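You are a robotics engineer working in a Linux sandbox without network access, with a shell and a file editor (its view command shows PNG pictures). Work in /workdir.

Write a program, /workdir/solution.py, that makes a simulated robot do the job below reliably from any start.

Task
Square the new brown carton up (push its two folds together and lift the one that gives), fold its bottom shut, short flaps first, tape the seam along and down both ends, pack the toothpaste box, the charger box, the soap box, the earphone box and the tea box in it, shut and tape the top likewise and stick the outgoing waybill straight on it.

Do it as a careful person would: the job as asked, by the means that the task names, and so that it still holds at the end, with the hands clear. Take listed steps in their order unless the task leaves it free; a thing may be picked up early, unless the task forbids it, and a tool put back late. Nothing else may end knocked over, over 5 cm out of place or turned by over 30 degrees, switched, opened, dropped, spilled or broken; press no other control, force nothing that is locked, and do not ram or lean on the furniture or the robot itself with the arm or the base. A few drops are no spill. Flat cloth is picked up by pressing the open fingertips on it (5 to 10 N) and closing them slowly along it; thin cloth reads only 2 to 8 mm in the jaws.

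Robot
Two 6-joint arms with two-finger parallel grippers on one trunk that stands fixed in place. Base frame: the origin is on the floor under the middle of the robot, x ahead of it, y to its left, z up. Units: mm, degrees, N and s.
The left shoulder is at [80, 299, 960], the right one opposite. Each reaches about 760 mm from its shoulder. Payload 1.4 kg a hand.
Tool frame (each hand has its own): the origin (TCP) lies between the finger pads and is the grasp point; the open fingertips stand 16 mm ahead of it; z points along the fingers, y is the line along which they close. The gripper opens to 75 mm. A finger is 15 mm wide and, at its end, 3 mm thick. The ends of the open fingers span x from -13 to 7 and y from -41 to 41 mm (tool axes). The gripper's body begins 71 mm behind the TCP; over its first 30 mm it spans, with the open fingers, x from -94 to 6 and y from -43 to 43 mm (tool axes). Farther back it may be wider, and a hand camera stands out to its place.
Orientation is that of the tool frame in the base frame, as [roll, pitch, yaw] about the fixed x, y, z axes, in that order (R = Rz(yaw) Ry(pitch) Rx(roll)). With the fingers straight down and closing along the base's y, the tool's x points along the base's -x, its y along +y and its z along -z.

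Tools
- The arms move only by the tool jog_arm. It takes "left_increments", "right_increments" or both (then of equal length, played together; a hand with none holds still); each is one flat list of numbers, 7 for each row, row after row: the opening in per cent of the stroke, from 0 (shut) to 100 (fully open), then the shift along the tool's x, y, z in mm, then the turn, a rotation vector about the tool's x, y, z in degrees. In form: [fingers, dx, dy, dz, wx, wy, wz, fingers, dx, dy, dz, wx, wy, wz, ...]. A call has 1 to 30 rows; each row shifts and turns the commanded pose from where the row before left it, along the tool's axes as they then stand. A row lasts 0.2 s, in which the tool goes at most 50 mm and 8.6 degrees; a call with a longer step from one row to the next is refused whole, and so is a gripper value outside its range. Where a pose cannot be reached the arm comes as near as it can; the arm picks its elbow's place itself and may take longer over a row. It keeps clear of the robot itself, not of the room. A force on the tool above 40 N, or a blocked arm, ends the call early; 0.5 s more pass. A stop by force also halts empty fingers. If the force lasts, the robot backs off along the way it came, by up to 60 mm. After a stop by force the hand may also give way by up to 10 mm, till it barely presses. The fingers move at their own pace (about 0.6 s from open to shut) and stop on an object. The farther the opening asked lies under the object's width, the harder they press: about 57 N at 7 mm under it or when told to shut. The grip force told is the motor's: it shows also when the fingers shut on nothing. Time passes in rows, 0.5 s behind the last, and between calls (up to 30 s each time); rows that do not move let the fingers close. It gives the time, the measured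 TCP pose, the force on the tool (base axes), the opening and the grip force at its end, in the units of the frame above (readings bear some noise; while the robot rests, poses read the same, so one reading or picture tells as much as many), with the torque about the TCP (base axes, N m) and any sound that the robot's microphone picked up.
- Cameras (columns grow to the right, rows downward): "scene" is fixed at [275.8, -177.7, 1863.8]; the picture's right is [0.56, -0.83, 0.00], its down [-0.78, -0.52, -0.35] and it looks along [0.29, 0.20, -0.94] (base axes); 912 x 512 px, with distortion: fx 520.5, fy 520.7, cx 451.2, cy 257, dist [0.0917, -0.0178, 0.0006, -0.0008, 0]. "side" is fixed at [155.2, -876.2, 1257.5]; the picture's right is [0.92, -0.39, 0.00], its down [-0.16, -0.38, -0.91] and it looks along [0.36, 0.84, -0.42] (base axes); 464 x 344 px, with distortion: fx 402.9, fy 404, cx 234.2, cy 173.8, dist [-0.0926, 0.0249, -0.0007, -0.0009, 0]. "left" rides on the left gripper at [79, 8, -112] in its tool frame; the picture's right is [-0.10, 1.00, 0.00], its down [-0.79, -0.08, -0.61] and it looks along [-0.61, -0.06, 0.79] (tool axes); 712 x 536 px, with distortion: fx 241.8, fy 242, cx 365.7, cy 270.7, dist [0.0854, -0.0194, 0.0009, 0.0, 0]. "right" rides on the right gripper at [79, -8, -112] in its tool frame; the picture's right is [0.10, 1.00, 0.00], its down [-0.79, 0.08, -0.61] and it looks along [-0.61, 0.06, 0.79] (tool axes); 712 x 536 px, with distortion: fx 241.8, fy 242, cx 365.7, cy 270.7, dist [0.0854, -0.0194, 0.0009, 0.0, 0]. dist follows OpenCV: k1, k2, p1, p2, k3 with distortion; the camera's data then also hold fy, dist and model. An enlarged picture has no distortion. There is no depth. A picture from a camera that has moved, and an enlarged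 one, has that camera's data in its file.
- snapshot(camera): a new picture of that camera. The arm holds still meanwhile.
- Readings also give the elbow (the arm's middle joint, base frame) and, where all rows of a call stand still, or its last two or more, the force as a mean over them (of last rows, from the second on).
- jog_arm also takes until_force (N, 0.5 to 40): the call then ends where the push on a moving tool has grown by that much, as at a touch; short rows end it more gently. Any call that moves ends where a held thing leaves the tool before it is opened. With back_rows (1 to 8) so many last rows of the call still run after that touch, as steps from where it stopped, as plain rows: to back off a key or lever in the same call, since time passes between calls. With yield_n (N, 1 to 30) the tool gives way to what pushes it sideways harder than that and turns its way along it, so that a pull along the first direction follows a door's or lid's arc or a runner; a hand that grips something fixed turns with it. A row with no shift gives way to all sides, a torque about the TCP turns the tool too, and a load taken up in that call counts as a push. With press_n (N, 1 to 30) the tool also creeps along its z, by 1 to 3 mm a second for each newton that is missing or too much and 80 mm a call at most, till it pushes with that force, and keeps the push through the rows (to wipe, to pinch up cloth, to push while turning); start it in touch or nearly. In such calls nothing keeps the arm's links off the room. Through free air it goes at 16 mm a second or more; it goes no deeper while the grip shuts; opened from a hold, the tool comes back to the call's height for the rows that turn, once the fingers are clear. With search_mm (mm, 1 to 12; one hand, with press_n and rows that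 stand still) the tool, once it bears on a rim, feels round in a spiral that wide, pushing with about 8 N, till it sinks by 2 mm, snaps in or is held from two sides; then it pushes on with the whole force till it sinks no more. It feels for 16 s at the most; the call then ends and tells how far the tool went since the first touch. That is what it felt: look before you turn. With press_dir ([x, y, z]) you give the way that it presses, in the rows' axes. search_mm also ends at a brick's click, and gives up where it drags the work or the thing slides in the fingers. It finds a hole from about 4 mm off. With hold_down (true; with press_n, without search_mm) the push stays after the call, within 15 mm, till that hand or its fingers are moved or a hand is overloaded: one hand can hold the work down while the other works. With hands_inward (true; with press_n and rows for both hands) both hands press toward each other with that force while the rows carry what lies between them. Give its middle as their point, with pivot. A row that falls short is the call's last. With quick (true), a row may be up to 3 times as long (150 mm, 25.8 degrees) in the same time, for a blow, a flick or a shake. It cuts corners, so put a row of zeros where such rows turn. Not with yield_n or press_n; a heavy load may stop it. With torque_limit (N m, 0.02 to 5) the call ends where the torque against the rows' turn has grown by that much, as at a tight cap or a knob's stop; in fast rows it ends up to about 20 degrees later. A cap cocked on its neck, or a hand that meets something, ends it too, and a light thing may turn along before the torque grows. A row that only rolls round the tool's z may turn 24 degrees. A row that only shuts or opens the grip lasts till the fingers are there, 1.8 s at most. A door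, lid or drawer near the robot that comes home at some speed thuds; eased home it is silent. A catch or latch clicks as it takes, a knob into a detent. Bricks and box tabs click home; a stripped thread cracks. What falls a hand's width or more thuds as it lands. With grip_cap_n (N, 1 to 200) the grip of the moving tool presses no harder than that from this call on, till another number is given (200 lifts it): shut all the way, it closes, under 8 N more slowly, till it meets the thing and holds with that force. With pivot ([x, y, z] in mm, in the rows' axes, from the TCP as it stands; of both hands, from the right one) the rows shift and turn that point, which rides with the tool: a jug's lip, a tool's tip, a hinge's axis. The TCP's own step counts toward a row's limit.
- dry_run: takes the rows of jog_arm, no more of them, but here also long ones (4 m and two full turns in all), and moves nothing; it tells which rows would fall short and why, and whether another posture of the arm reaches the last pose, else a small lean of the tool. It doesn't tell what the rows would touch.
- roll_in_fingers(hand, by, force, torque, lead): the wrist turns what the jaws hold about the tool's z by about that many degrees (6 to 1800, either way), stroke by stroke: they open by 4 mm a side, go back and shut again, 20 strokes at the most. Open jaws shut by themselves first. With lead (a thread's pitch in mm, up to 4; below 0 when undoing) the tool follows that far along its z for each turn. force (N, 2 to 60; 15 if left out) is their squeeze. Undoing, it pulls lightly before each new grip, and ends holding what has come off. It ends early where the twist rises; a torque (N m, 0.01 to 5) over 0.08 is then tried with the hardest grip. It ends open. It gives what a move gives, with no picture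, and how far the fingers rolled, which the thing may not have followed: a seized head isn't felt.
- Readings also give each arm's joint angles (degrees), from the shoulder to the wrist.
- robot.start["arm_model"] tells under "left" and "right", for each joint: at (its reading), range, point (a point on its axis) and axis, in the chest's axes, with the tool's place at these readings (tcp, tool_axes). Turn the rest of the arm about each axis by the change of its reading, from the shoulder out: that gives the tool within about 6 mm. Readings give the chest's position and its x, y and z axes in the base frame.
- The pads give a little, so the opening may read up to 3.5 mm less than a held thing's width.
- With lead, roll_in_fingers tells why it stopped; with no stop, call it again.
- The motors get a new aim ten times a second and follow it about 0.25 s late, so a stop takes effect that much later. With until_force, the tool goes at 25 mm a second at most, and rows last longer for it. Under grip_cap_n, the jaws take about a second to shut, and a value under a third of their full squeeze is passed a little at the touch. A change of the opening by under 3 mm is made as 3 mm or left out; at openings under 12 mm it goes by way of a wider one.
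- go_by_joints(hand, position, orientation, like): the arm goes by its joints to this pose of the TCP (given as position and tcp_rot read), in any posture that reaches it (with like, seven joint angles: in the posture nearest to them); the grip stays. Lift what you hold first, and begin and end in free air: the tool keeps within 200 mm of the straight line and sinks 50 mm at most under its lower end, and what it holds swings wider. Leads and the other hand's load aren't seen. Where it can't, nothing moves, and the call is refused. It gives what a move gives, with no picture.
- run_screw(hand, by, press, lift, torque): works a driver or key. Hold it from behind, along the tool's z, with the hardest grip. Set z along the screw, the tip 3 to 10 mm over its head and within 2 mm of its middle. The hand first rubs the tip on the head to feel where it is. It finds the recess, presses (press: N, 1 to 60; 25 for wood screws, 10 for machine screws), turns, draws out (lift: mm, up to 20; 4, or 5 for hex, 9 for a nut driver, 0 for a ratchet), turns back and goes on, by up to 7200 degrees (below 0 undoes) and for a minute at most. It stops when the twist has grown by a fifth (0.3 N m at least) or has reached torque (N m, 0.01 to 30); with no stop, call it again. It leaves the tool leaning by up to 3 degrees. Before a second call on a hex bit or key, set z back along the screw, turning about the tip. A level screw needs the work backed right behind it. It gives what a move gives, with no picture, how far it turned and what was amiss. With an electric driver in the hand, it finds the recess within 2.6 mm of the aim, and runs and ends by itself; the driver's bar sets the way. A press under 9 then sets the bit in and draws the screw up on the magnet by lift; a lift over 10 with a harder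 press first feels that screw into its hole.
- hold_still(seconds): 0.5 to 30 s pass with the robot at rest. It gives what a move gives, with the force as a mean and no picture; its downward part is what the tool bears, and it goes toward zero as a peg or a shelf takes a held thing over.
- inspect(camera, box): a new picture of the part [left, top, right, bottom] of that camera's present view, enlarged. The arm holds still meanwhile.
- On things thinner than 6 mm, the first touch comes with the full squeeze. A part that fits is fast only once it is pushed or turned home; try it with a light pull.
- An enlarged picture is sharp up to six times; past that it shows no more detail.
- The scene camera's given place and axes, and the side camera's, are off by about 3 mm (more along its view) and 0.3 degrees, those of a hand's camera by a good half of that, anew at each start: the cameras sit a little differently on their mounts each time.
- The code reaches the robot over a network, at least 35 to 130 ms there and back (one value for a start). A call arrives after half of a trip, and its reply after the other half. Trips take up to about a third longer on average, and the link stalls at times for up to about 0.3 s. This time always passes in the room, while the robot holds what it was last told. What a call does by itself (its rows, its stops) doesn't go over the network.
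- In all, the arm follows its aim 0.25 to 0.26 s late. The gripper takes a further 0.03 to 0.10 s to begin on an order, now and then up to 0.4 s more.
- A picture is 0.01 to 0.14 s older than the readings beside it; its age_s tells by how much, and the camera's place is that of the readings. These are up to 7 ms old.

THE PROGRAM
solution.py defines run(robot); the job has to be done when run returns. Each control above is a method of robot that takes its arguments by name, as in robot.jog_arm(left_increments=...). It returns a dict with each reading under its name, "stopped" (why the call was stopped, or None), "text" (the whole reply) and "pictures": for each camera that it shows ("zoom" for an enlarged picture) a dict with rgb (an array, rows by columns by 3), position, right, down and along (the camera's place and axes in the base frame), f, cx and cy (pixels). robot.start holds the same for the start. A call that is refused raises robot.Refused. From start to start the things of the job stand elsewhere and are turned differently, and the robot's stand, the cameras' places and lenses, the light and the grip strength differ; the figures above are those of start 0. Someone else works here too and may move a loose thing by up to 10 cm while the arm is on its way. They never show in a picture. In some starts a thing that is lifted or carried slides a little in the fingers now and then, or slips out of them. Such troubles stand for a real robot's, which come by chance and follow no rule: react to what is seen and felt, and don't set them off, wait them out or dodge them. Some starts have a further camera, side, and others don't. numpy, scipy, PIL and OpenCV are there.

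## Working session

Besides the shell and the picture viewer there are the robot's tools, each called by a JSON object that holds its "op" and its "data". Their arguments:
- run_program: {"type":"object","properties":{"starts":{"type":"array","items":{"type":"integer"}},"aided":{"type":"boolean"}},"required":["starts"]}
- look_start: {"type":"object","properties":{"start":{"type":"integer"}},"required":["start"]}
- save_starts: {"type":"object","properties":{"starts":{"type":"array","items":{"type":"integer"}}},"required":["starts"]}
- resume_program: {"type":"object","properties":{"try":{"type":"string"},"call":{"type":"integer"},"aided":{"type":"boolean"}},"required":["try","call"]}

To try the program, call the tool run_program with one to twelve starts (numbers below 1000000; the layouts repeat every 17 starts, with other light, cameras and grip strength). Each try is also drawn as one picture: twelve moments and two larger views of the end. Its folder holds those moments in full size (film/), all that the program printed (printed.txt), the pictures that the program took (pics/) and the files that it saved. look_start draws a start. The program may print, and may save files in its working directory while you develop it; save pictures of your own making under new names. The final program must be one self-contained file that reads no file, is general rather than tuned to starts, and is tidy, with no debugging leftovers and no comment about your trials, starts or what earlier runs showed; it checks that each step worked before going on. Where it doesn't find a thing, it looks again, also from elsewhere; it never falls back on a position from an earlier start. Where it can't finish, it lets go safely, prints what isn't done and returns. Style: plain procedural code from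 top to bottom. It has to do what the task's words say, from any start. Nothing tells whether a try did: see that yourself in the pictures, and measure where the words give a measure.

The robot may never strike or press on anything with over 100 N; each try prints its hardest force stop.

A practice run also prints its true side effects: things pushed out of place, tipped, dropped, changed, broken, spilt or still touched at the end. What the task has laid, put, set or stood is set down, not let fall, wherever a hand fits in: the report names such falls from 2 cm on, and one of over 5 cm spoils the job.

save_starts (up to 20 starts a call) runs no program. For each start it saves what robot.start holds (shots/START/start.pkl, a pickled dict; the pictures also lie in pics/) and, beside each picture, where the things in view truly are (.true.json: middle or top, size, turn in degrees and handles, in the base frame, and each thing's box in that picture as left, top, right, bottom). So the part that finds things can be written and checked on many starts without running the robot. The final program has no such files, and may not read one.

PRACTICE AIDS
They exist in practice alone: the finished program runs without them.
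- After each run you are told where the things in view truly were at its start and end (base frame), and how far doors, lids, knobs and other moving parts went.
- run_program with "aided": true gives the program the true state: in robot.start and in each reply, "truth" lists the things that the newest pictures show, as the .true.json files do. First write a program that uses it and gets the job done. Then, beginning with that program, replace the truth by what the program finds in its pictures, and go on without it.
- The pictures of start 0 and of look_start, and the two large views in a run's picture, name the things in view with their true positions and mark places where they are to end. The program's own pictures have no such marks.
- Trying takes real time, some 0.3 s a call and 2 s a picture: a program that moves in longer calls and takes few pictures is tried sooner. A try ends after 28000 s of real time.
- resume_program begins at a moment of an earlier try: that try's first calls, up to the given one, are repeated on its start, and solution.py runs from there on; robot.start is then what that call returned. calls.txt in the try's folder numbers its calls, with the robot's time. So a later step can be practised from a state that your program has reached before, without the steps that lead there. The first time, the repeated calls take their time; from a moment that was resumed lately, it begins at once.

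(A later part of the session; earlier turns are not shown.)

```bash
cd /workdir && sed -n 960,1330p dev/final.py
```

```text
    clear = np.ones(view['rgb'].shape[:2], 'u1')
    for middles, radii in view['arms']:
        sizes = (radii + 10) * view['lens'][0, 0] / np.linalg.norm(middles - view_pose(view)[:3, 3], axis=1)
        for pixel, size in zip(project(view, middles).astype(int).tolist(), sizes):
            cv2.circle(clear, pixel, int(size), 0, -1)
    return clear


def unhidden(view, points):
    """How much a view counts at each point: nothing where an arm is in the way, little where it looks askew."""
    T = view_pose(view)
    rays = unit(points - T[:3, 3])
    weight = sample(view, beside_arms(view), points) * rays[..., 2] ** 4
    if view['camera'] in HANDS:
        x, y, z = np.moveaxis(rays @ (T @ inv(view['place']))[:3, :3], -1, 0)
        between = (np.abs(y) < (view['gap'] / 2 - 6) / 160 * np.hypot(x, z)) & (x > -1.3 * z)
        weight *= (x > -0.55 * z) | (np.abs(y) > (view['gap'] / 2 + 24) / 72 * np.abs(x)) | between
    else:
        weight *= points[..., 0] > 190
    return weight


def likeness(views, points, colour):
    """How much the views agree that this colour is seen at each point."""
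    total, weights = 0, 0.05
    for view in views:
        weight = unhidden(view, points)
        seen = cv2.GaussianBlur(sample(view, tint(view).transpose(1, 2, 0), points), (0, 0), 1.2)
        spread = np.array([0.07, 0.06, 0.45]) + 0.3 * np.abs(colour)
        total, weights = total + weight * np.exp(-(((seen - colour) / spread) ** 2).sum(2) / 2), weights + weight
    return total / weights


def covers(part, points, margin=0):
    x, y = np.moveaxis(np.abs(points[..., :2] - part['at']), -1, 0)
    length, width = np.array(part['size'][:2]) / 2 + margin
    return np.hypot(x, y) < length if part.get('round') else (x < length) & (y < width)


def vacant(points, name, room):
    """The points that stay this far from the walls and from all things but the one named."""
    blocks = STATE['walls'] + [part for other, T in THINGS.items() if other != name for part in bulk(other, T)]
    return np.all([(np.abs((points - middle) @ turn) > half + [room, room, 20]).any(2) for middle, turn, half in blocks], 0)


def colour_matches(name, views, middle, reach, yaws):
    """The free places, each with its likeliest headings, where a thing's colours are seen best with bare table round them, and how well."""
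    parts = SHAPES[name]
    span = 4 * (max(abs(part['at'][0]) + part['size'][0] // 2 for part in parts) // 4 + 7)
    xs, ys = (np.arange(m - r - span, m + r + span, 4.0) for m, r in zip(middle, reach))
    maps = [likeness(views, grid(shift(z=TABLE + part['size'][2]), xs, ys), part['colour']) for part in parts]
    maps.append(likeness(views, grid(shift(z=TABLE + 15), xs, ys), np.zeros(3)))
    points = grid(shift(z=TABLE + 30), xs, ys)
    shown = 1 - 0.05 / (0.05 + sum(unhidden(view, points) for view in views))
    free = (np.abs(points[..., :2] - middle) <= reach).all(2)
    free &= vacant(points, name, 12) & (np.linalg.norm(points - JOINTS[HANDS[name not in BOXES]][0][0], axis=2) < 740)
    scores = []
    for yaw in yaws:
        local = grid(pose(np.zeros(3), rot(Z, -yaw)), *[np.arange(-span, span + 1, 4)] * 2)
        masks = [covers(part, local, -4) & ~np.any([covers(top, local) for top in parts[k + 1:]] + [local[..., 2] > 0], 0)
                 for k, part in enumerate(parts)]
        masks.append(np.any([covers(part, local, 24) for part in parts], 0) & ~np.any([covers(part, local, 8) for part in parts], 0))
        means = [cv2.filter2D(image, -1, mask / mask.sum()) / (cv2.filter2D(shown, -1, mask / mask.sum()) + 0.1) ** 0.75
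                 for image, mask in zip(maps, masks)]
        scores.append(free * np.prod(np.maximum(means, 0), 0) ** (1 / len(means)))
    scores, found = np.array(scores).reshape(len(yaws), -1), []
    points = points.reshape(-1, 3) - 30 * Z
    for _ in range(3):
        near = np.linalg.norm(points - points[np.argmax(scores.max(0))], axis=1) < 50
        there = scores * near
        found += [(there[k].max(), pose(points[np.argmax(there[k])], rot(Z, yaws[k]))) for k in np.argsort(-there.max(1))[:6]]
        scores -= there
    return found


def rim(part):
    """Points along the edge of a part's top, and the directions that lead outward there."""
    length, width, height = part['size']
    if part.get('round'):
        outward = np.array([rot(Z, angle) @ X for angle in range(0, 360, 10)])
        points = outward * length / 2
    else:
        sides = [(s * X, Y, length, width) for s in (-1, 1)] + [(s * Y, X, width, length) for s in (-1, 1)]
        outward = np.repeat([side[0] for side in sides], 12, 0)
        points = np.array([out * far / 2 + t * along * wide for out, along, far, wide in sides for t in np.linspace(-0.44, 0.44, 12)])
    return points + [*part['at'], height], outward


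NUDGES = [np.array([pose([step * x, step * y, 0], rot(Z, turn * w)) for x in range(-reach, reach + 1) for y in range(-reach, reach + 1) for w in range(-3, 4)])
          for step, turn, reach in ((2.5, 2.5, 6), (1.2, 1.2, 3), (0.5, 0.5, 3))]


def sharpen(parts, T, views):
    """Shifts and turns a pose until the edges of the parts' tops lie on edges in the pictures. Tells also how well they do."""
    points, outward = map(np.concatenate, zip(*map(rim, parts)))
    weights = np.array([unhidden(view, xf(T, points)[None])[0] for view in views])
    weights *= weights.mean(1, keepdims=True) ** 2
    weights /= weights.sum(0) + 0.1 * weights.max() + 1e-9
    shown = weights.sum(0).reshape(-1, 12).mean(1)
    for nudges, across in zip(NUDGES, (2.4, 1.6, 1.2)):
        tries = T @ nudges
        sides = [(points + s * across * outward) @ tries[:, :3, :3].transpose(0, 2, 1) + tries[:, None, :3, 3] for s in (-1, 1)]
        edges = np.zeros(sides[0].shape[:2])
        for view, weight in zip(views, weights):
            if weight.mean() > 0.05:
                inside, outside = (sample(view, tint(view).transpose(1, 2, 0), side) for side in sides)
                edges += np.tanh(np.linalg.norm((inside - outside) * [6, 6, 2.5], axis=2)) * weight
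        scores = np.sqrt(edges.reshape(len(tries), -1, 12).mean(2) * shown).mean(1) ** 2 / (shown.mean() + 0.05) ** 1.6
        T = tries[np.argmax(scores)]
    return scores.max(), T


def search(name, views, middle, reach, yaws):
    """The pose at which a thing's colours and edges are seen best, and how well."""
    matches = colour_matches(name, views, middle, reach, yaws)
    found = [(colour, *sharpen(SHAPES[name], T, views)) for colour, T in matches if colour >= 0.6 * matches[0][0]]
    colour, edges, T = max(found, key=lambda match: match[0] * match[1] ** 2)
    return np.sqrt(colour * edges), T


def printed(part, points):
    """How much ink lies on a box's top at these points: its name in two rows, and a stripe along one edge."""
    _, upper, lower = part['ink']
    x, y = 2 * np.abs(points[..., 0]), points[..., 1] / part['size'][1]
    return 0.7 * ((x < upper) & (np.abs(y - 0.16) < 0.16) | (x < lower) & (np.abs(y + 0.19) < 0.07)) + (y < -0.39)


def match_print(name, view, T, reach, turns, step):
    """How well a box's print is seen at best within reach of T, and at which pose."""
    part = SHAPES[name][0]
    span = int(np.hypot(*part['size'][:2]) / 2 / step) + 1
    shifts, inner, outer = (step * np.arange(-n, n + 1) for n in (int(reach / step), span, int(reach / step) + span))
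    points = grid(T @ shift(z=part['size'][2]), outer, outer)
    red, blue, light = sample(view, tint(view).transpose(1, 2, 0), points).transpose(2, 0, 1)
    strokes = cv2.morphologyEx(part['ink'][0] * (light + (red + blue) / 3), cv2.MORPH_TOPHAT, disc(int(7 / step)))
    shown = (unhidden(view, points) > 0.003) & vacant(points, name, -6)
    image = shown * cv2.GaussianBlur(np.sqrt(strokes + 0.03), (0, 0), 1.8 / step)
    hue = shown * np.exp(-((red - part['colour'][0]) ** 2 + (blue - part['colour'][1]) ** 2) / 0.08)
    best = -1, T
    for turn in turns:
        local = grid(pose(np.zeros(3), rot(Z, -turn)), inner, inner)
        mask = covers(part, local, -1).astype('f4')
        ink = mask * cv2.GaussianBlur(printed(part, local).astype('f4'), (0, 0), 1.8 / step)
        sums = [cv2.matchTemplate(a.astype('f4'), b, cv2.TM_CCORR) / mask.sum() for a, b in (
            (shown, mask), (image, mask), (image ** 2, mask), (shown, ink), (shown, ink ** 2), (image, ink), (hue, mask))]
        seen, seen_square, inked, inked_square, both, hued = np.array(sums[1:]) / (sums[0] + 1e-3)
        scores = (both - seen * inked) / np.sqrt((seen_square - seen ** 2 + 0.0005) * (inked_square - inked ** 2 + 0.002))
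        scores *= np.clip(0.5 + 1.5 * hued, 0, 1) * np.sqrt(np.clip(sums[0] / 0.9, 0, 1))
        i, j = np.unravel_index(np.argmax(scores), scores.shape)
        if scores[i, j] > best[0]:
            best = scores[i, j], T @ pose([shifts[i], shifts[j], 0], rot(Z, turn))
    return best


def search_table(name, views):
    return search(name, views, (STATE['front'] + 270, 0), (300, 620), range(-90, 90, 12) if name in BOXES else range(-120, 121, 12))


def search_print(name, views):
    """Where on the boxes' side of the table a box's print is seen best. Unlike its colour, that shows in a shadow too."""
    middle = pose([STATE['front'] + 270, STATE['left'] - 330, TABLE])
    return max((match_print(name, view, middle, 330, range(0, 360, 8), 2.5) for view in views), key=lambda match: match[0])


def unknown_things(near):
    """What the arms keep clear of while they do not know what stands on the table."""
    return ROOM + [ANYTHING, block([near + 500, 0, TABLE], 0, [500, 3000, 560]),
                   block([500, 650, 1000], 0, [1500, 300, 1000]), block([100, 500, 1021], 0, [300, 110, 50])]


def calibrate(views, spot):
    """Finds the errors of the arms and of the scene camera with which all views agree on the flat carton."""
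    def gaps(values):
        STATE['scene error'], ARM['left']['errors'], ARM['right']['errors'] = np.split(values[3:], [6, 18])
        return ray_gaps(seen, panels(flat_carton(*values[:3])))

    start = np.r_[spot, np.zeros(30)]
    leeway = np.r_[30, 30, 5, [3] * 3, [0.3] * 3, ([1.0] * 6 + [2.5] * 3 + [2, 2, 3]) * 2]
    seen = [carton_outline(view, flat_carton(*spot), 45) for view in views]
    values, left = fit(gaps, start, leeway, (25, 8, 3, 1.5))
    if np.median(np.abs(left)) > 3:
        fail('the cameras do not agree on where the carton lies')
    for hand in HANDS:
        ARM[hand]['aim'] = tool_pose(hand, ARM[hand]['q'])
    return values[:3]


def find_room(views):
    """Finds the table's front edge, the wall with the door on the left, and the card that stands behind the carton."""
    xs, ys = np.arange(100, 1100, 4), np.arange(-500, 700, 4)
    points = grid(shift(z=TABLE), xs, ys)
    bare = likeness(views, points, np.zeros(3)) > 0.3
    front = xs[np.argmax(bare.sum(1) > 40)]
    left = ys[::-1][np.argmax(bare[(xs > front) & (xs < front + 600)].sum(0)[::-1] > 25)]
    STATE.update(front=front, left=left)
    STATE['walls'] = [block([500, left + 150, 1000], 0, [1500, 300, 1000]), block([front - 130, left, 1021], 0, [260, 120, 50])]
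    x, y = STATE['carton']['pose'][:2, 3]
    solid = grow(grow(~bare & (points[..., 0] > x + 200) & (np.abs(points[..., 1] - y) < 420), -12), 12)
    foot = np.c_[xs[np.argmax(solid, 0)], ys][solid.any(0)]
    near, slope = np.median(foot[np.abs(foot[:, 1] - y) < 100, 0]), 0
    (near, slope), gaps = fit(lambda p: foot[:, 0] - p[0] - p[1] * (foot[:, 1] - y), [near, slope], [100, 0.3], (20, 6))
    foot = foot[np.abs(gaps) < 15]
    card = pose(np.r_[(foot[0] + foot[-1]) / 2, TABLE], rot(Z, -np.degrees(np.arctan(slope))) @ rot(Y, 30))
    STATE['walls'].append((xf(card, [50, 0, 170]), card[:3, :3], np.array([50, np.linalg.norm(foot[-1] - foot[0]) / 2 + 10, 170])))


def tour(hand, middle, blocks):
    """Pictures of the flat carton from postures that differ as much as they can."""
    poses, q = viewpoints(hand, middle, (280, 330, 400), blocks)
    chosen = [int(np.argmax(margin(q)))]
    for _ in range(6):
        chosen.append(int(np.argmax(np.linalg.norm((q[:, None] - q[chosen]) * [2, 1.5, 1.5, 1, 1, 0.6], axis=2).min(1))))
    views = []
    for k in sorted(chosen, key=lambda k: q[k, 5]):
        travel(hand, poses[k], blocks)
        views.append(look(hand))
    return views


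def look_from(hand, target, distances, blocks, choice=0):
    """A picture of the target from as straight above as the arm easily gets, or from a lesser choice of place."""
    poses, q = viewpoints(hand, target, distances, blocks)
    if len(poses) == 0:
        return []
    steep = -(poses[:, :3, :3] @ SIGHT)[:, 2]
    order = np.argsort(np.abs(q - ARM[hand]['q']).max(1) / 300 - steep - np.minimum(margin(q), 25) / 200)
    travel(hand, poses[order[7 * choice % len(order)]], blocks)
    return [look(hand)]


def look_round(views, blocks):
    """Adds pictures from the hands of those parts of the table that the arms hid from the scene camera."""
    points = grid(shift(z=TABLE + 35), STATE['front'] + np.arange(-20, 460, 10), np.arange(-540, STATE['left'] - 30, 10))
    tried = np.zeros(points.shape[:2], bool)
    for _ in range(7):
        unseen = (np.max([unhidden(view, points) for view in views], 0) < 0.5) & ~tried
        depth = cv2.distanceTransform(np.pad(unseen, 1).astype('u1'), cv2.DIST_L2, 3)[1:-1, 1:-1]
        if depth.max() < 2.9:
            break
        target = points.reshape(-1, 3)[np.argmax(depth)]
        tried |= np.linalg.norm(points - target, axis=2) < 50
        views += look_from(HANDS[int(target[1] < 0)], target, (340, 290), blocks + [ANYTHING])


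def survey():
    """Calibrates arms and cameras on the flat carton, and finds everything on the table."""
    for hand in HANDS:
        travel(hand, PARKED[hand], unknown_things(330), 100)
    for _ in range(3):
        whole = look('scene')
        spot = spot_flat_carton(whole)
        if spot is not None:
            break
    else:
        fail('the flat carton is not to be seen')
    blocks, middle = unknown_things(spot[0]), np.r_[spot[:2], TABLE]
    close, wide = [look('scene', middle, 240)], [whole]
    for hand in HANDS:
        close += tour(hand, middle, blocks)
        travel(hand, PARKED[hand], blocks)
    STATE['carton'] = flat_carton(*calibrate(close, spot))
    find_room(wide + close)
    look_round(wide, ROOM + STATE['walls'])
    find_room(wide + close)
    scores = {}
    for name in sorted(SHAPES, key=lambda name: name == 'charger box'):
        scores[name], THINGS[name] = search_table(name, wide)
    for name in SHAPES:
        if scores[name] < 0.5:
            find_thing(name, HANDS[name not in BOXES])
    for hand in HANDS:
        park(hand)


# ---------------------------------------------------------------- handling the carton

def left_fold():
    """On the table under the lying carton's left fold: y points along the long walls, away from the carton."""
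    box = STATE['carton']
    return pose(box['pose'][:3, 3] * [1, 1, 0] + TABLE * Z, rot(Z, seam_heading(box) - 90)) @ shift(0, (LENGTH + WIDTH * cos(box['corner'])) / 2)


def at_left_fold(F, pitch, aside, slide, up, roll=35):
    return F @ placed([aside, -slide, up], rot(Y, -pitch) @ rot(X, -roll) @ lean(), TIP - 3 * Y)


def site_of(box):
    return np.r_[box['pose'][:2, 3], seam_heading(box)]


def drag_carton(site, span):
    """Slides the carton to a site under two fingertips, which press on its top this far from its middle."""
    box = STATE['carton']
    top = corners(panels(box))[..., 2].max() - 1
    stations = 2 + int(np.abs(site - site_of(box)) @ [1, 1, 2] / 60)
    frames = [pose([*at[:2], top], rot(Z, at[2] - 90)) for at in np.linspace(site_of(box), site, stations)]
    options = [(inward, tilt, ahead) for inward in (0, 30, 60) for tilt in (0, 10, 20, 30, 40) for ahead in (-30, 0, 30)]
    ways, other = {}, None
    for hand in HANDS:
        tries = np.array([[placed(xf(F, [ahead, span * SIDE[hand], 0]), lean(-inward * SIDE[hand], tilt), TIP) for F in frames]
                          for inward, tilt, ahead in options])
        scores = rate(hand, np.concatenate([shift(z=25) @ tries[:, :1], tries], 1), surroundings('carton'), 0)
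        ways[hand] = choose('press on the carton', tries, np.minimum(scores, 20) + [sin(o[0]) * o[1] / 4 - abs(o[2]) / 10 for o in options])
    bring({hand: shift(z=25) @ ways[hand][0] for hand in HANDS}, 0)
    if carton_moved():
        return drag_carton(site, span)
    follow(10, **{hand: [way[0], (way[0], -8 * Z)] for hand, way in ways.items()})
    for k in [*range(1, stations), -1, -1]:
        if k < 0 and max(np.linalg.norm(off_aim(hand)) for hand in HANDS) < 10:
            break
        follow(10, **{hand: (way[k], 2.5 * unit(way[k][:3, 3] - way[k - 1][:3, 3]) - 8 * Z) for hand, way in ways.items()})
        for hand in HANDS:
            trim(hand, Z, 0.7, turning=False)
    for hand in HANDS:
        relax(hand)
    follow(10, **{hand: [way[-1], lifted(hand, 45, way[-1])] for hand, way in ways.items()})
    STATE['carton'] = moved(box, site, 1, 0, 0)


def move_carton(site, span, within=40):
    """Drags the carton until it stands at the site. It turns less than the fingertips do."""
    for _ in range(4):
        off = site - site_of(STATE['carton'])
        if np.abs(off) @ [1, 1, 3] < within:
            return
        drag_carton(site + off * [0, 0, 0.2], span)
        withdraw()
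    fail('the carton does not slide')


def flat_site():
    return np.array([max(375, STATE['front'] + 90), 10, 90])


def working_room():
    """The part of the table that the carton and the left hand at its fold need."""
    x, y, _ = flat_site()
    return [block([x + 15, y, TABLE], 0, [310, 400, 10]), block([x, y + 190, TABLE], 0, [130, 150, 10])]


def slide_flat_carton():
    """Slides the flat carton to where both arms are strong, square to the robot."""
    now, best = site_of(STATE['carton']), flat_site()
    sites = [best + [x, y, seam] for x in range(-10, 61, 10) for y in range(-30, 61, 10) for seam in (-5, 0, 5)]

    def sheet(site):
        return [block([*site[:2], TABLE], site[2], [374, 252, 10])]

    site = choose('lay the carton', sites, [50 + min(20, room_for(sheet(site))) + min(0, room_for(sheet((site + now) / 2)))
                                            - np.abs(site - best) @ [0.4, 0.2, 1] for site in sites])
    move_carton(site, 115, 32)


def push_folds_together(force, roll):
    """Squeezes the flat carton between the shut fingers and lifts it until it gives."""
    F = left_fold()
    along, free = F[:3, 1], surroundings('carton')

    def right_at(pitch, aside, slide, angle, up=0):
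        place = [aside, -slide - LENGTH - 3 - WIDTH * cos(angle), 140 * sin(angle) + up]
        return F @ placed(place, rot(Y, -pitch) @ rot(X, 3 + angle / 6) @ lean(), TIP + 3 * Y)

    options = [(pitch, aside) for pitch in (0, 8, 16, 24, 32) for aside in (0, -15, 15)]
    cost = np.array([pitch / 4 + abs(aside) / 5 for pitch, aside in options])
    low = choose('reach the left fold', options, np.minimum(15, rate(
        'left', [[at_left_fold(F, *o, slide, 0) for slide in (-10, 60)] for o in options], free, 0) + 12) - cost + 12)
    high = choose('reach the right fold', options, np.minimum(15, rate(
        'right', [[right_at(*o, 8, 0), right_at(*o, 60, 100)] for o in options], free, 0) + 6) - cost + 12)

    def left(slide, up, push=None, down=0):
        T = at_left_fold(F, *low, slide, up + table['left'], roll)
```

```bash
cd /workdir && sed -n 1330,1735p dev/final.py
```

```text
        T = at_left_fold(F, *low, slide, up + table['left'], roll)
        return T if push is None else (T, -push * along - down * Z)

    def right(slide, angle, up, push=None, down=0):
        T = right_at(*high, slide, angle, up + table['right'])
        return T if push is None else (T, push * along - down * Z)

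    def width():
        return (xf(where('left'), TIP) - xf(where('right'), TIP)) @ along

    table = {'left': 0, 'right': 0}
    bring({'left': left(-22, 22), 'right': right(20, 0, 22)}, 0)
    if carton_moved():
        return
    table = touch_down(left=left(-22, 0), right=right(20, 0, 0))
    follow(6, left=[left(-22, 3), left(-8, 3), left(-8, 3, 0, 4), left(0, 3, 6, 4)],
           right=[right(20, 0, 2), right(7, 0, 2), right(7, 0, 0, 0, 3), right(0, 0, 0, 6, 4)])
    gave = False
    if off_aim('left')[2] < 5.5:
        follow(10, left=left(0, 3, force, 4), right=right(0, 0, 0, min(force, 17), 0.6 * force))
    if off_aim('left')[2] < 9 and off_aim('left') @ along > -28:
        flat = width()
        follow(6, left=left(0, 28, force), right=right(0, 0, 0, min(force, 17), 0.6 * force))
        if off_aim('left') @ along > -35:
            follow(8, left=[left(0, 28, force), left(0, 8, 15)], right=[right(0, 6, 6, min(force, 18)), right(0, 22, 4, 15)])
            gave = flat - width() > 8
    STATE['otherwise'] = [STATE['carton'], set_down({**STATE['carton'], 'corner': 45}, xf(F, [0, -60 - (LENGTH + WIDTH * cos(45)) / 2, 0]), STATE['carton']['pose'][:3, :3])]
    if gave:
        stations = [(32, 10), (45, 7), (62, 6), (80, 5), (95, 5)]
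        follow(10, left=[left(0, 4, push, 1) for _, push in stations], right=[right(0, angle, 0, push) for angle, push in stations])
        follow(12, left=[left(0, 16, 5), left(60, 16, 5)], right=[right(0, 95, 0, 5), right(60, 95, 0, 5)])
        follow(12, left=[left(60, 16, 2), left(55, 16), left(40, 20), left(20, 45)],
               right=[right(60, 75, 0, 2), right(60, 55, 0), right(60, 30, 0), right(85, 30, 45)])
        STATE['carton'] = STATE['otherwise'][1]
    else:
        follow(10, left=[left(0, 3, 4, 2), left(-15, 20)], right=[right(0, 0, 0, 4, 2), right(15, 0, 20)])
    withdraw(corner=30)


def bend_past_square():
    """Takes the raised fold between the open fingers and bends the walls well past square, since they spring back."""
    F, box = left_fold(), STATE['carton']
    along, free, corner = F[:3, 1], surroundings('carton'), box['corner']

    def right_at(pitch, angle, up=0, back=0):
        place = [0, -back - LENGTH - 3 - WIDTH * cos(angle), 138 * sin(angle) - 1 + up]
        return F @ placed(place, rot(Y, -pitch) @ rot(X, 24) @ lean(), TIP - 20 * Y)

    pitches = [0, 8, 16, 24, 32]
    low = choose('reach the left fold', pitches, rate('left', [[at_left_fold(F, p, 0, -12, 0)] for p in pitches], free, 0) + 10)
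    high = choose('reach the right fold', pitches, rate('right', [[right_at(p, a) for a in (corner, 90, 135)] for p in pitches], free, 40))
    bring({'left': at_left_fold(F, low, 0, -24, 22), 'right': right_at(high, corner, 30, 10)}, {'left': 0, 'right': 53})
    if carton_moved():
        return
    table = touch_down(left=at_left_fold(F, low, 0, -24, 0))['left']
    follow(10, left=[at_left_fold(F, low, 0, slide, table + 4) for slide in (-24, -8)], right=right_at(high, corner, 0, 8))
    STATE['otherwise'] = [box]
    follow(10, left=[(at_left_fold(F, low, 0, 0, table + 3), -4 * along - 3 * Z)],
           right=[(right_at(high, angle), 3 * along - np.clip(angle - 55, 0, 42) / 6 * Z) for angle in np.linspace(corner, 100, 4)])
    follow(20, left=[at_left_fold(F, low, 0, -20, 8), at_left_fold(F, low, 0, -70, 70)])
    STATE['carton'] = set_down({**box, 'corner': 125}, xf(F, [0, -70, 0]), box['pose'][:3, :3])
    park('left')
    follow(10, right=[(right_at(high, angle), -3 * Z) for angle in (110, 120, 130, 138)])
    wait(10)
    follow(10, right=[right_at(high, angle, 5) for angle in (125, 110, 95, 80)] + [right_at(high, 80, 50)])
    STATE['carton'] = set_down({**box, 'corner': 85}, xf(F, [0, -116, 0]), box['pose'][:3, :3])
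    withdraw(corner=15)


def square_up():
    for force, roll in ((21, 38), (23, 35), (23, 41), (26, 38), (26, 32), (28, 40), (28, 35), (26, 36)):
        if STATE['carton']['corner'] < 20:
            slide_flat_carton()
            push_folds_together(force, roll)
        if 20 <= STATE['carton']['corner'] < 72:
            bend_past_square()
        if STATE['carton']['corner'] >= 72:
            return
    fail('the carton does not open')


def work_site():
    """Where the carton is folded and taped, and its heading: there the arms need not cross while the gun goes round it."""
    farther = max(0, STATE['front'] - 310)
    return np.array([405 + farther, farther - 50, 141])


def moved(box, site, share, roll, lift):
    """The carton when it has gone this share of the way to a site, rolled about its length and lifted."""
    now = site_of(box)
    x, y, seam = now + (site - now) * share
    return set_down(box, (x, y), rot(Z, seam) @ rot(X, roll) @ rot(Z, -now[2]) @ box['pose'][:3, :3], lift)


def stand_up(last_bend):
    """Pinches the upper flap of the lying carton and stands it up at the work site. Bending the flap in eases a high reach."""
    box, site = STATE['carton'], work_site()
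    if is_upright(box):
        return
    way = [moved(box, site, *step) for step in ((0, 0, 0), (0, 12, 6), (0.2, 25, 22), (0.5, 45, 26))]
    standing = moved(box, site, 1, 90, 0)
    edge = pose(xf(standing['pose'], [0, WIDTH / 2, 0]) * [1, 1, 0] + TABLE * Z, rot(Z, site[2]))
    way += [{**box, 'pose': edge @ pose(lift * Z, rot(X, -tilt)) @ inv(edge) @ standing['pose']} for tilt, lift in ((18, 20), (18, 0), (10, 0), (3, 0))]
    bends = (-16, -6, 0, 0, 0, 0, last_bend / 2, last_bend)

    def pinching(slant, flip, aside):
        grip = pose([aside, BOARD / 2, 52], rot(Y, slant) @ axes(-Z, flip * Y))
        poses = [b['pose'] @ flap_frame(3, bend, b['corner']) @ grip for b, bend in zip(way, bends)]
        poses[0][:3, 3] = (box['pose'] @ flap_frame(3, box['flaps'][3], box['corner']) @ grip)[:3, 3]
        return [poses[0] @ shift(z=-60)] + poses + [pose(poses[-1][:3, 3] + 62 * Z, rot(edge[:3, 0], -12) @ poses[-1][:3, :3])]

    options = [(slant, flip, aside) for slant in range(-15, 61, 15) for flip in (1, -1) for aside in (-75, -50, -25, 0)]
    scores = rate('right', [pinching(*o) for o in options], surroundings('carton'), 37)
    poses = pinching(*choose('pinch the flap', options, np.minimum(scores, 20) + [o[2] / 15 for o in options]))
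    travel('right', poses[0], surroundings(), 50)
    settle('right')
    if carton_moved():
        return stand_up(last_bend)
    follow(15, right=poses[1])
    fingers(5, right=0)
    check_pinch('right')
    STATE['otherwise'] = [box, standing]
    follow(12, 4, right=poses[2:6])
    settle('right', within=4)
    follow(8, 3, right=poses[6:9])
    fingers(4, right=25)
    follow(15, openings={'right': 70}, right=poses[9])
    STATE['carton'] = standing
    withdraw(corner=4)
    if not is_upright(STATE['carton']):
        fail('the carton does not stand')


def lay_down():
    """Squeezes the standing carton between two fingertips and tips it away from the robot, on to its side.

    The tips hold only while they stand nearly square to the walls, so they keep their slant and spin as the carton rolls.
    """
    box = STATE['carton']
    C = box['pose']
    rolls = (0, 12, 26, 42, 58, 74, 88)
    way = [moved(box, site_of(box), 0, roll, 5 * sin(2 * roll))['pose'] for roll in rolls]
    ways, pushes = {}, {}
    for k, hand in enumerate(HANDS):
        spot = xf(wall_frame(k, box['corner']), [-50 * SIDE[hand], BOARD + 2, -24])
        pushes[hand] = -(C @ wall_frame(k, box['corner']))[:3, 1]
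        slants = [cos(15) * pushes[hand] + sin(15) * C[:3, :3] @ [0, -sin(pitch), -cos(pitch)] for pitch in range(20, 101, 10)]
        tries = np.array([[placed(xf(T, spot), axes(along, rot(C[:3, 0], spin + min(roll, 52)) @ Z), TIP) for roll, T in zip(rolls, way)]
                          for along in slants for spin in range(0, 360, 15)])
        ends = pose(-30 * pushes[hand]) @ tries[:, [0, -1]]
        ways[hand] = choose('take the carton by its ends', tries, overall(*(rate(hand, poses, surroundings('carton'), 0) for poses in (tries, ends))))

    def holding(k, inward, force=0):
        return {hand: (pose(inward * pushes[hand]) @ ways[hand][k], force * pushes[hand]) for hand in HANDS}

    bring({hand: T for hand, (T, _) in holding(0, -25).items()}, 0)
    if carton_moved():
        return lay_down()
    STATE['otherwise'] = [box, moved(box, site_of(box), 0, 90, 0)]
    follow(6, **holding(0, 2))
    follow(8, **holding(0, 4, 9))
    for k in range(1, len(rolls)):
        follow(10, 4, **holding(k, 4, 9))
        for hand in HANDS:
            trim(hand, pushes[hand], 0.5, turning=False)
    for hand in HANDS:
        relax(hand)
    follow(8, **holding(-1, 0))
    follow(12, **holding(-1, -30))
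    STATE['carton'] = STATE['otherwise'][1]
    withdraw()


def lay_on_side():
    """Lays the carton down with its open end towards the robot; from then on that is the end that is worked on."""
    site = np.array([max(430, STATE['front'] + 115), 0, 90])
    if is_upright(STATE['carton']):
        move_carton(site, 80)
        lay_down()
    if is_upright(STATE['carton']):
        fail('the carton does not tip over')
    move_carton(site, 80, 75)
    box = STATE['carton']
    STATE['carton'] = carton(box['pose'] @ pose(np.zeros(3), rot(X, 180)), 180 - box['corner'], box['flaps'][[4, 5, 7, 6, 0, 1, 3, 2]])


# ---------------------------------------------------------------- folding the flaps
# A style of folding is the hand's rotation and the point of it that pushes.

FLEX = 0.7      # mm by which fingers and card give for each N, unseen by the motors
FOLDER = ('left', 'right', 'right', 'left')
PUSH_SPOTS = ((0, 58), (-8, 58), (-10, 58), (0, 58))
OVERBENT = 146


def touching(k, style, fold, force=0):
    """The pose in which the hand rests on a flap that is folded thus, and its push."""
    box = STATE['carton']
    frame = box['pose'] @ flap_frame(k, fold, box['corner'])
    return on_face(frame @ shift(0, -FLEX * force), style[0], PUSH_SPOTS[k], style[1]), -force * frame[:3, 1]


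def on_flap(k, style, fold, force=0):
    T, push = touching(k, style, fold, force)
    return eased(FOLDER[k], T, style[1]), push


def folding_ways(k, last):
    """The styles in which a flap can be folded this far, the folds and poses that they pass, and their scores.

    Past square the shut fingers push. Otherwise the upper one of the open fingers does, and the lower one ends on the wall.
    """
    box, hand = STATE['carton'], FOLDER[k]
    wall = (box['pose'] @ wall_frame(k))[:3, :3]
    if last == OVERBENT:
        styles = [(lean(heading(-wall[:, 1]), tilt, spin + half), TIP)
                  for tilt in range(-20, 41, 10) for spin in range(-30, 31, 10) for half in (0, 180)]
    else:
        styles = [(wall @ rot(X, -tilt) @ rot(Y, slant) @ axes(-Z, flip * Y), TIP - 39 * flip * Y)
                  for tilt in (32, 38) for slant in range(-40, 41, 10) for flip in (1, -1)]
    folds, gap = [-22, 20, *np.arange(last, 45, -20)[::-1]], 75 * (last != OVERBENT)
    ways = np.array([eased(hand, [touching(k, style, fold)[0] for fold in folds], style[1]) for style in styles])
    states = [surroundings('carton') + panels(with_folds(box, [k], max(fold, 0))) for fold in folds]
    if k == 1 and gap:
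        states[-1] += [panels(with_folds(box, [3], fold))[7] for fold in (30, 60)]
    scores = [rate(hand, ways[:, j:j + 1], state, gap) for j, state in enumerate(states)]
    return styles, folds, ways, np.min(scores + [clearance(hand, posture(hand, ways[:, -1]), panels(box)[k:k + 1], 0) + 12], 0)


def pinching(held, grip, bend):
    return STATE['carton']['pose'] @ flap_frame(held, bend) @ grip


def brace(k, fold):
    """The unbraced carton would shear under the first push; leaning the pinched flap in presses its free end on the table."""
    return np.interp(fold, (30, 80), (18, 8)) * (k == 0)


def beside(hand, ways, others):
    """A score for how far each way stays from the other arm; a soft arm is told to go well beyond where it stands."""
    gaps = np.min([clearance(hand, q, [], 40, None, other) for q, other in zip(posture(hand, ways).transpose(1, 0, 2), others)], 0)
    return np.minimum(gaps, gaps / 3)


def overall(*scores):
    """The least of these scores, with a little regard for the others."""
    scores = np.minimum(25, np.broadcast_arrays(*scores))
    return scores.min(0) + scores.sum(0) / 20


def push_flap(k, style, last, anchor):
    """Folds a flap step by step, going on only when the fingers have caught up. anchor gives the other hand's station."""
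    hand, fold, stalls = FOLDER[k], 36, 0
    ARM[hand]['point'] = style[1]
    follow(10, **{hand: on_flap(k, style, 0)})
    for _ in range(20):
        push = on_flap(k, style, fold, 7.5 + 1.5 * (k > 1))
        follow(12, **{hand: push, other_hand(hand): anchor(fold, push[1] * [1, 1, 0])})
        _, lag, out = (off_aim(hand) - off_aim(other_hand(hand)) * [1, 1, 0]) @ (STATE['carton']['pose'] @ flap_frame(k, fold))[:3, :3]
        leeway = 4 * stalls * (fold > 130)
        caught_up = lag < 6 + 3 * (fold == 88) + leeway and out > -10 - leeway
        if caught_up and fold == last:
            STATE['carton'] = with_folds(STATE['carton'], [k], 90)
            return
        trim(hand, gain=0.7)
        trim(other_hand(hand), Z, 0.6, turning=False)
        fold, stalls = min(last, fold + 13 * caught_up), stalls + (not caught_up and fold > 130)
    fail('a flap does not fold')


def flap_grips(s):
    return [pose([s, BOARD / 2, 56], rot(Y, slant) @ axes(-Z, flip * Y)) for slant in range(-70, 71, 5) for flip in (1, -1)]


def check_pinch(hand):
    if not 1 < finger_gap(hand) < 7:
        fail('the flap is not between the fingers')


def true_up(within):
    """Pinches both short flaps of the standing carton, twists it square if it has sagged, and slides it to the work site if it has strayed."""
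    for _ in range(3):
        box, ways = STATE['carton'], {}
        sagged, strayed = box['corner'] < 85.5, np.abs(site_of(box) - work_site()) @ [1, 1, 2] > within
        if not sagged and not strayed:
            return
        goal = moved(box, work_site(), 1.05 * strayed, 0, 0)['pose']
        stations = ((box['pose'], box['corner']), (box['pose'], 102 if sagged else 90), (goal, 90))
        for k, hand in enumerate(HANDS):
            tries = np.array([[T @ flap_frame(k, 0, corner) @ grip for T, corner in stations] for grip in flap_grips(0)])
            tries = np.concatenate([lifted(hand, 45, tries[:, :1]), tries, lifted(hand, 45, tries[:, 2:])], 1)
            scores = overall(rate(hand, tries, surroundings('carton'), 45), rate(hand, tries[:, :2], panels(box)[6:8], 45), 5 + 20 * tries[:, 1, 2, 2] ** 2)
            ways[hand] = choose('pinch a short flap', tries, scores)
        bring({hand: way[0] for hand, way in ways.items()}, 60)
        if carton_moved():
            continue
        follow(12, **{hand: way[1] for hand, way in ways.items()})
        settle(*HANDS)
        fingers(5, left=0, right=0)
        for k in (2, 3):
            follow(8, 3, **{hand: way[k] for hand, way in ways.items()})
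            wait(5 if k == 2 and sagged else 0.5)
        fingers(4, left=40, right=40)
        follow(15, **{hand: way[4] for hand, way in ways.items()})
        STATE['carton'] = {**box, 'pose': goal, 'corner': 88}
        withdraw(corner=6)
    if STATE['carton']['corner'] < 83:
        fail('the carton does not stay square')


def fold_pinching(k, last, held, s, lock=0):
    """Folds a flap while the other hand holds the light carton by a standing flap, which it then bends in by `lock` over it."""
    box, hand = STATE['carton'], FOLDER[k]
    holder = other_hand(hand)
    styles, folds, ways, scores = folding_ways(k, last)
    grips = flap_grips(s)
    standing = box['pose'] @ flap_frame(held, box['flaps'][held], box['corner'])
    free = surroundings('carton') + [panels(box)[4 + j] for j in range(4) if j != held]
    grip_scores = overall(rate(holder, [[lifted(holder, 45, standing @ grip), standing @ grip] for grip in grips], free, 45),
                          rate(holder, [[pinching(held, grip, bend) for bend in (brace(k, 0), lock / 2, lock)] for grip in grips], free, 4),
                          [40 * abs(grip[2, 2]) - 8 for grip in grips])
    pairs = [(i, j) for j in np.flatnonzero(grip_scores > -2) for i in np.argsort(-scores)[:25]]
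    gaps = {j: beside(hand, ways, [as_obstacle(holder, posture(holder, pinching(held, grips[j], brace(k, fold) + lock * (fold == last))), 20)
                                   for fold in folds]) for j in {j for _, j in pairs}}
    i, j = choose('fold a flap', pairs, [overall(scores[i], grip_scores[j], gaps[j][i]) for i, j in pairs])
    style, grip = styles[i], grips[j]
    bring({hand: ways[i][0], holder: lifted(holder, 45, standing @ grip)}, {hand: 100 * (last != OVERBENT), holder: 60})
    if carton_moved():
        return fold_pinching(k, last, held, s, lock)
    follow(12, **{holder: standing @ grip})
    settle(holder)
    fingers(5, **{holder: 0})
    check_pinch(holder)
    follow(8, 4, **{holder: (pinching(held, grip, brace(k, 0)), -5 * Z)})
    STATE['carton'] = {**box, 'corner': 90}
    push_flap(k, style, last, lambda fold, push: (pinching(held, grip, brace(k, fold)), -push - 5 * Z))
    if lock:
        for bend in np.linspace(0, lock, 4)[1:]:
            follow(8, 3, **{holder: (pinching(held, grip, bend), -8 * Z)})
            trim(holder, Z, 0.6, turning=False)
    pinch = pinching(held, grip, brace(k, last) + 0.55 * lock)
    if k < 2:
        wait(12)
        relax(hand)
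        follow(12, 3, **{hand: off_flap(k, style, last), holder: pinch})
    relax(holder)
    follow(**{holder: pinch})
    fingers(4, **{holder: 30})
    follow(15, **{holder: [pinch @ shift(z=-35), lifted(holder, 25, pinch @ shift(z=-35))]})
    STATE['carton'] = with_folds(STATE['carton'], [held], 0.55 * lock)
    return style


def fold_pressing(k):
    """Folds a long flap and stays on it, while the other hand holds the carton where it has just folded one."""
    hand = FOLDER[k]
    styles, folds, ways, scores = folding_ways(k, 88)
    gaps = beside(hand, ways, [other_arm(hand)] * len(folds))
    i = choose('fold a flap', range(len(styles)), overall(scores, gaps))
    travel(hand, ways[i][0], surroundings(), 100)
    settle(hand)
    pressing = ARM[other_hand(hand)]['aim']
    push_flap(k, styles[i], 88, lambda fold, push: (pressing, -push - 11 * Z))
    return styles[i]


def off_flap(k, style, last):
    """The stations by which the fingers let a flap spring back and leave it."""
    return [on_flap(k, style, last - 25, 4), on_flap(k, style, 0.55 * last), lifted(FOLDER[k], 35, on_flap(k, style, 0.3 * last)[0])]


def withdraw(flaps=(), corner=1.0):
    for hand in HANDS:
        ARM[hand]['point'] = TIP
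        park(hand)
    find_carton(flaps, corner)


def fold_left_flap():
    """A short flap is bent far in, so that it stays down."""
    if STATE['carton']['flaps'][0] < 45:
        true_up(60)
    fold_pinching(0, OVERBENT, 1, 0)
    withdraw()


def fold_right_flap(packed):
    """Over the boxes there is no room to bend it far in; there the far long flap is leaned on it."""
    fold_pinching(1, 92 if packed else OVERBENT, 3, -85, 62 * packed)
    withdraw((3,))


def fold_long_flaps():
    far = fold_pinching(3, 88, 2, -25)
    near = fold_pressing(2)
    follow(left=on_flap(3, far, 88, 12), right=on_flap(2, near, 88, 12))
    wait(10)
    for hand in HANDS:
        relax(hand)
    follow(12, left=off_flap(3, far, 90), right=off_flap(2, near, 90))
    STATE['carton'] = with_folds(STATE['carton'], (2, 3), 53)
    withdraw((2, 3))


# ---------------------------------------------------------------- picking and placing
```

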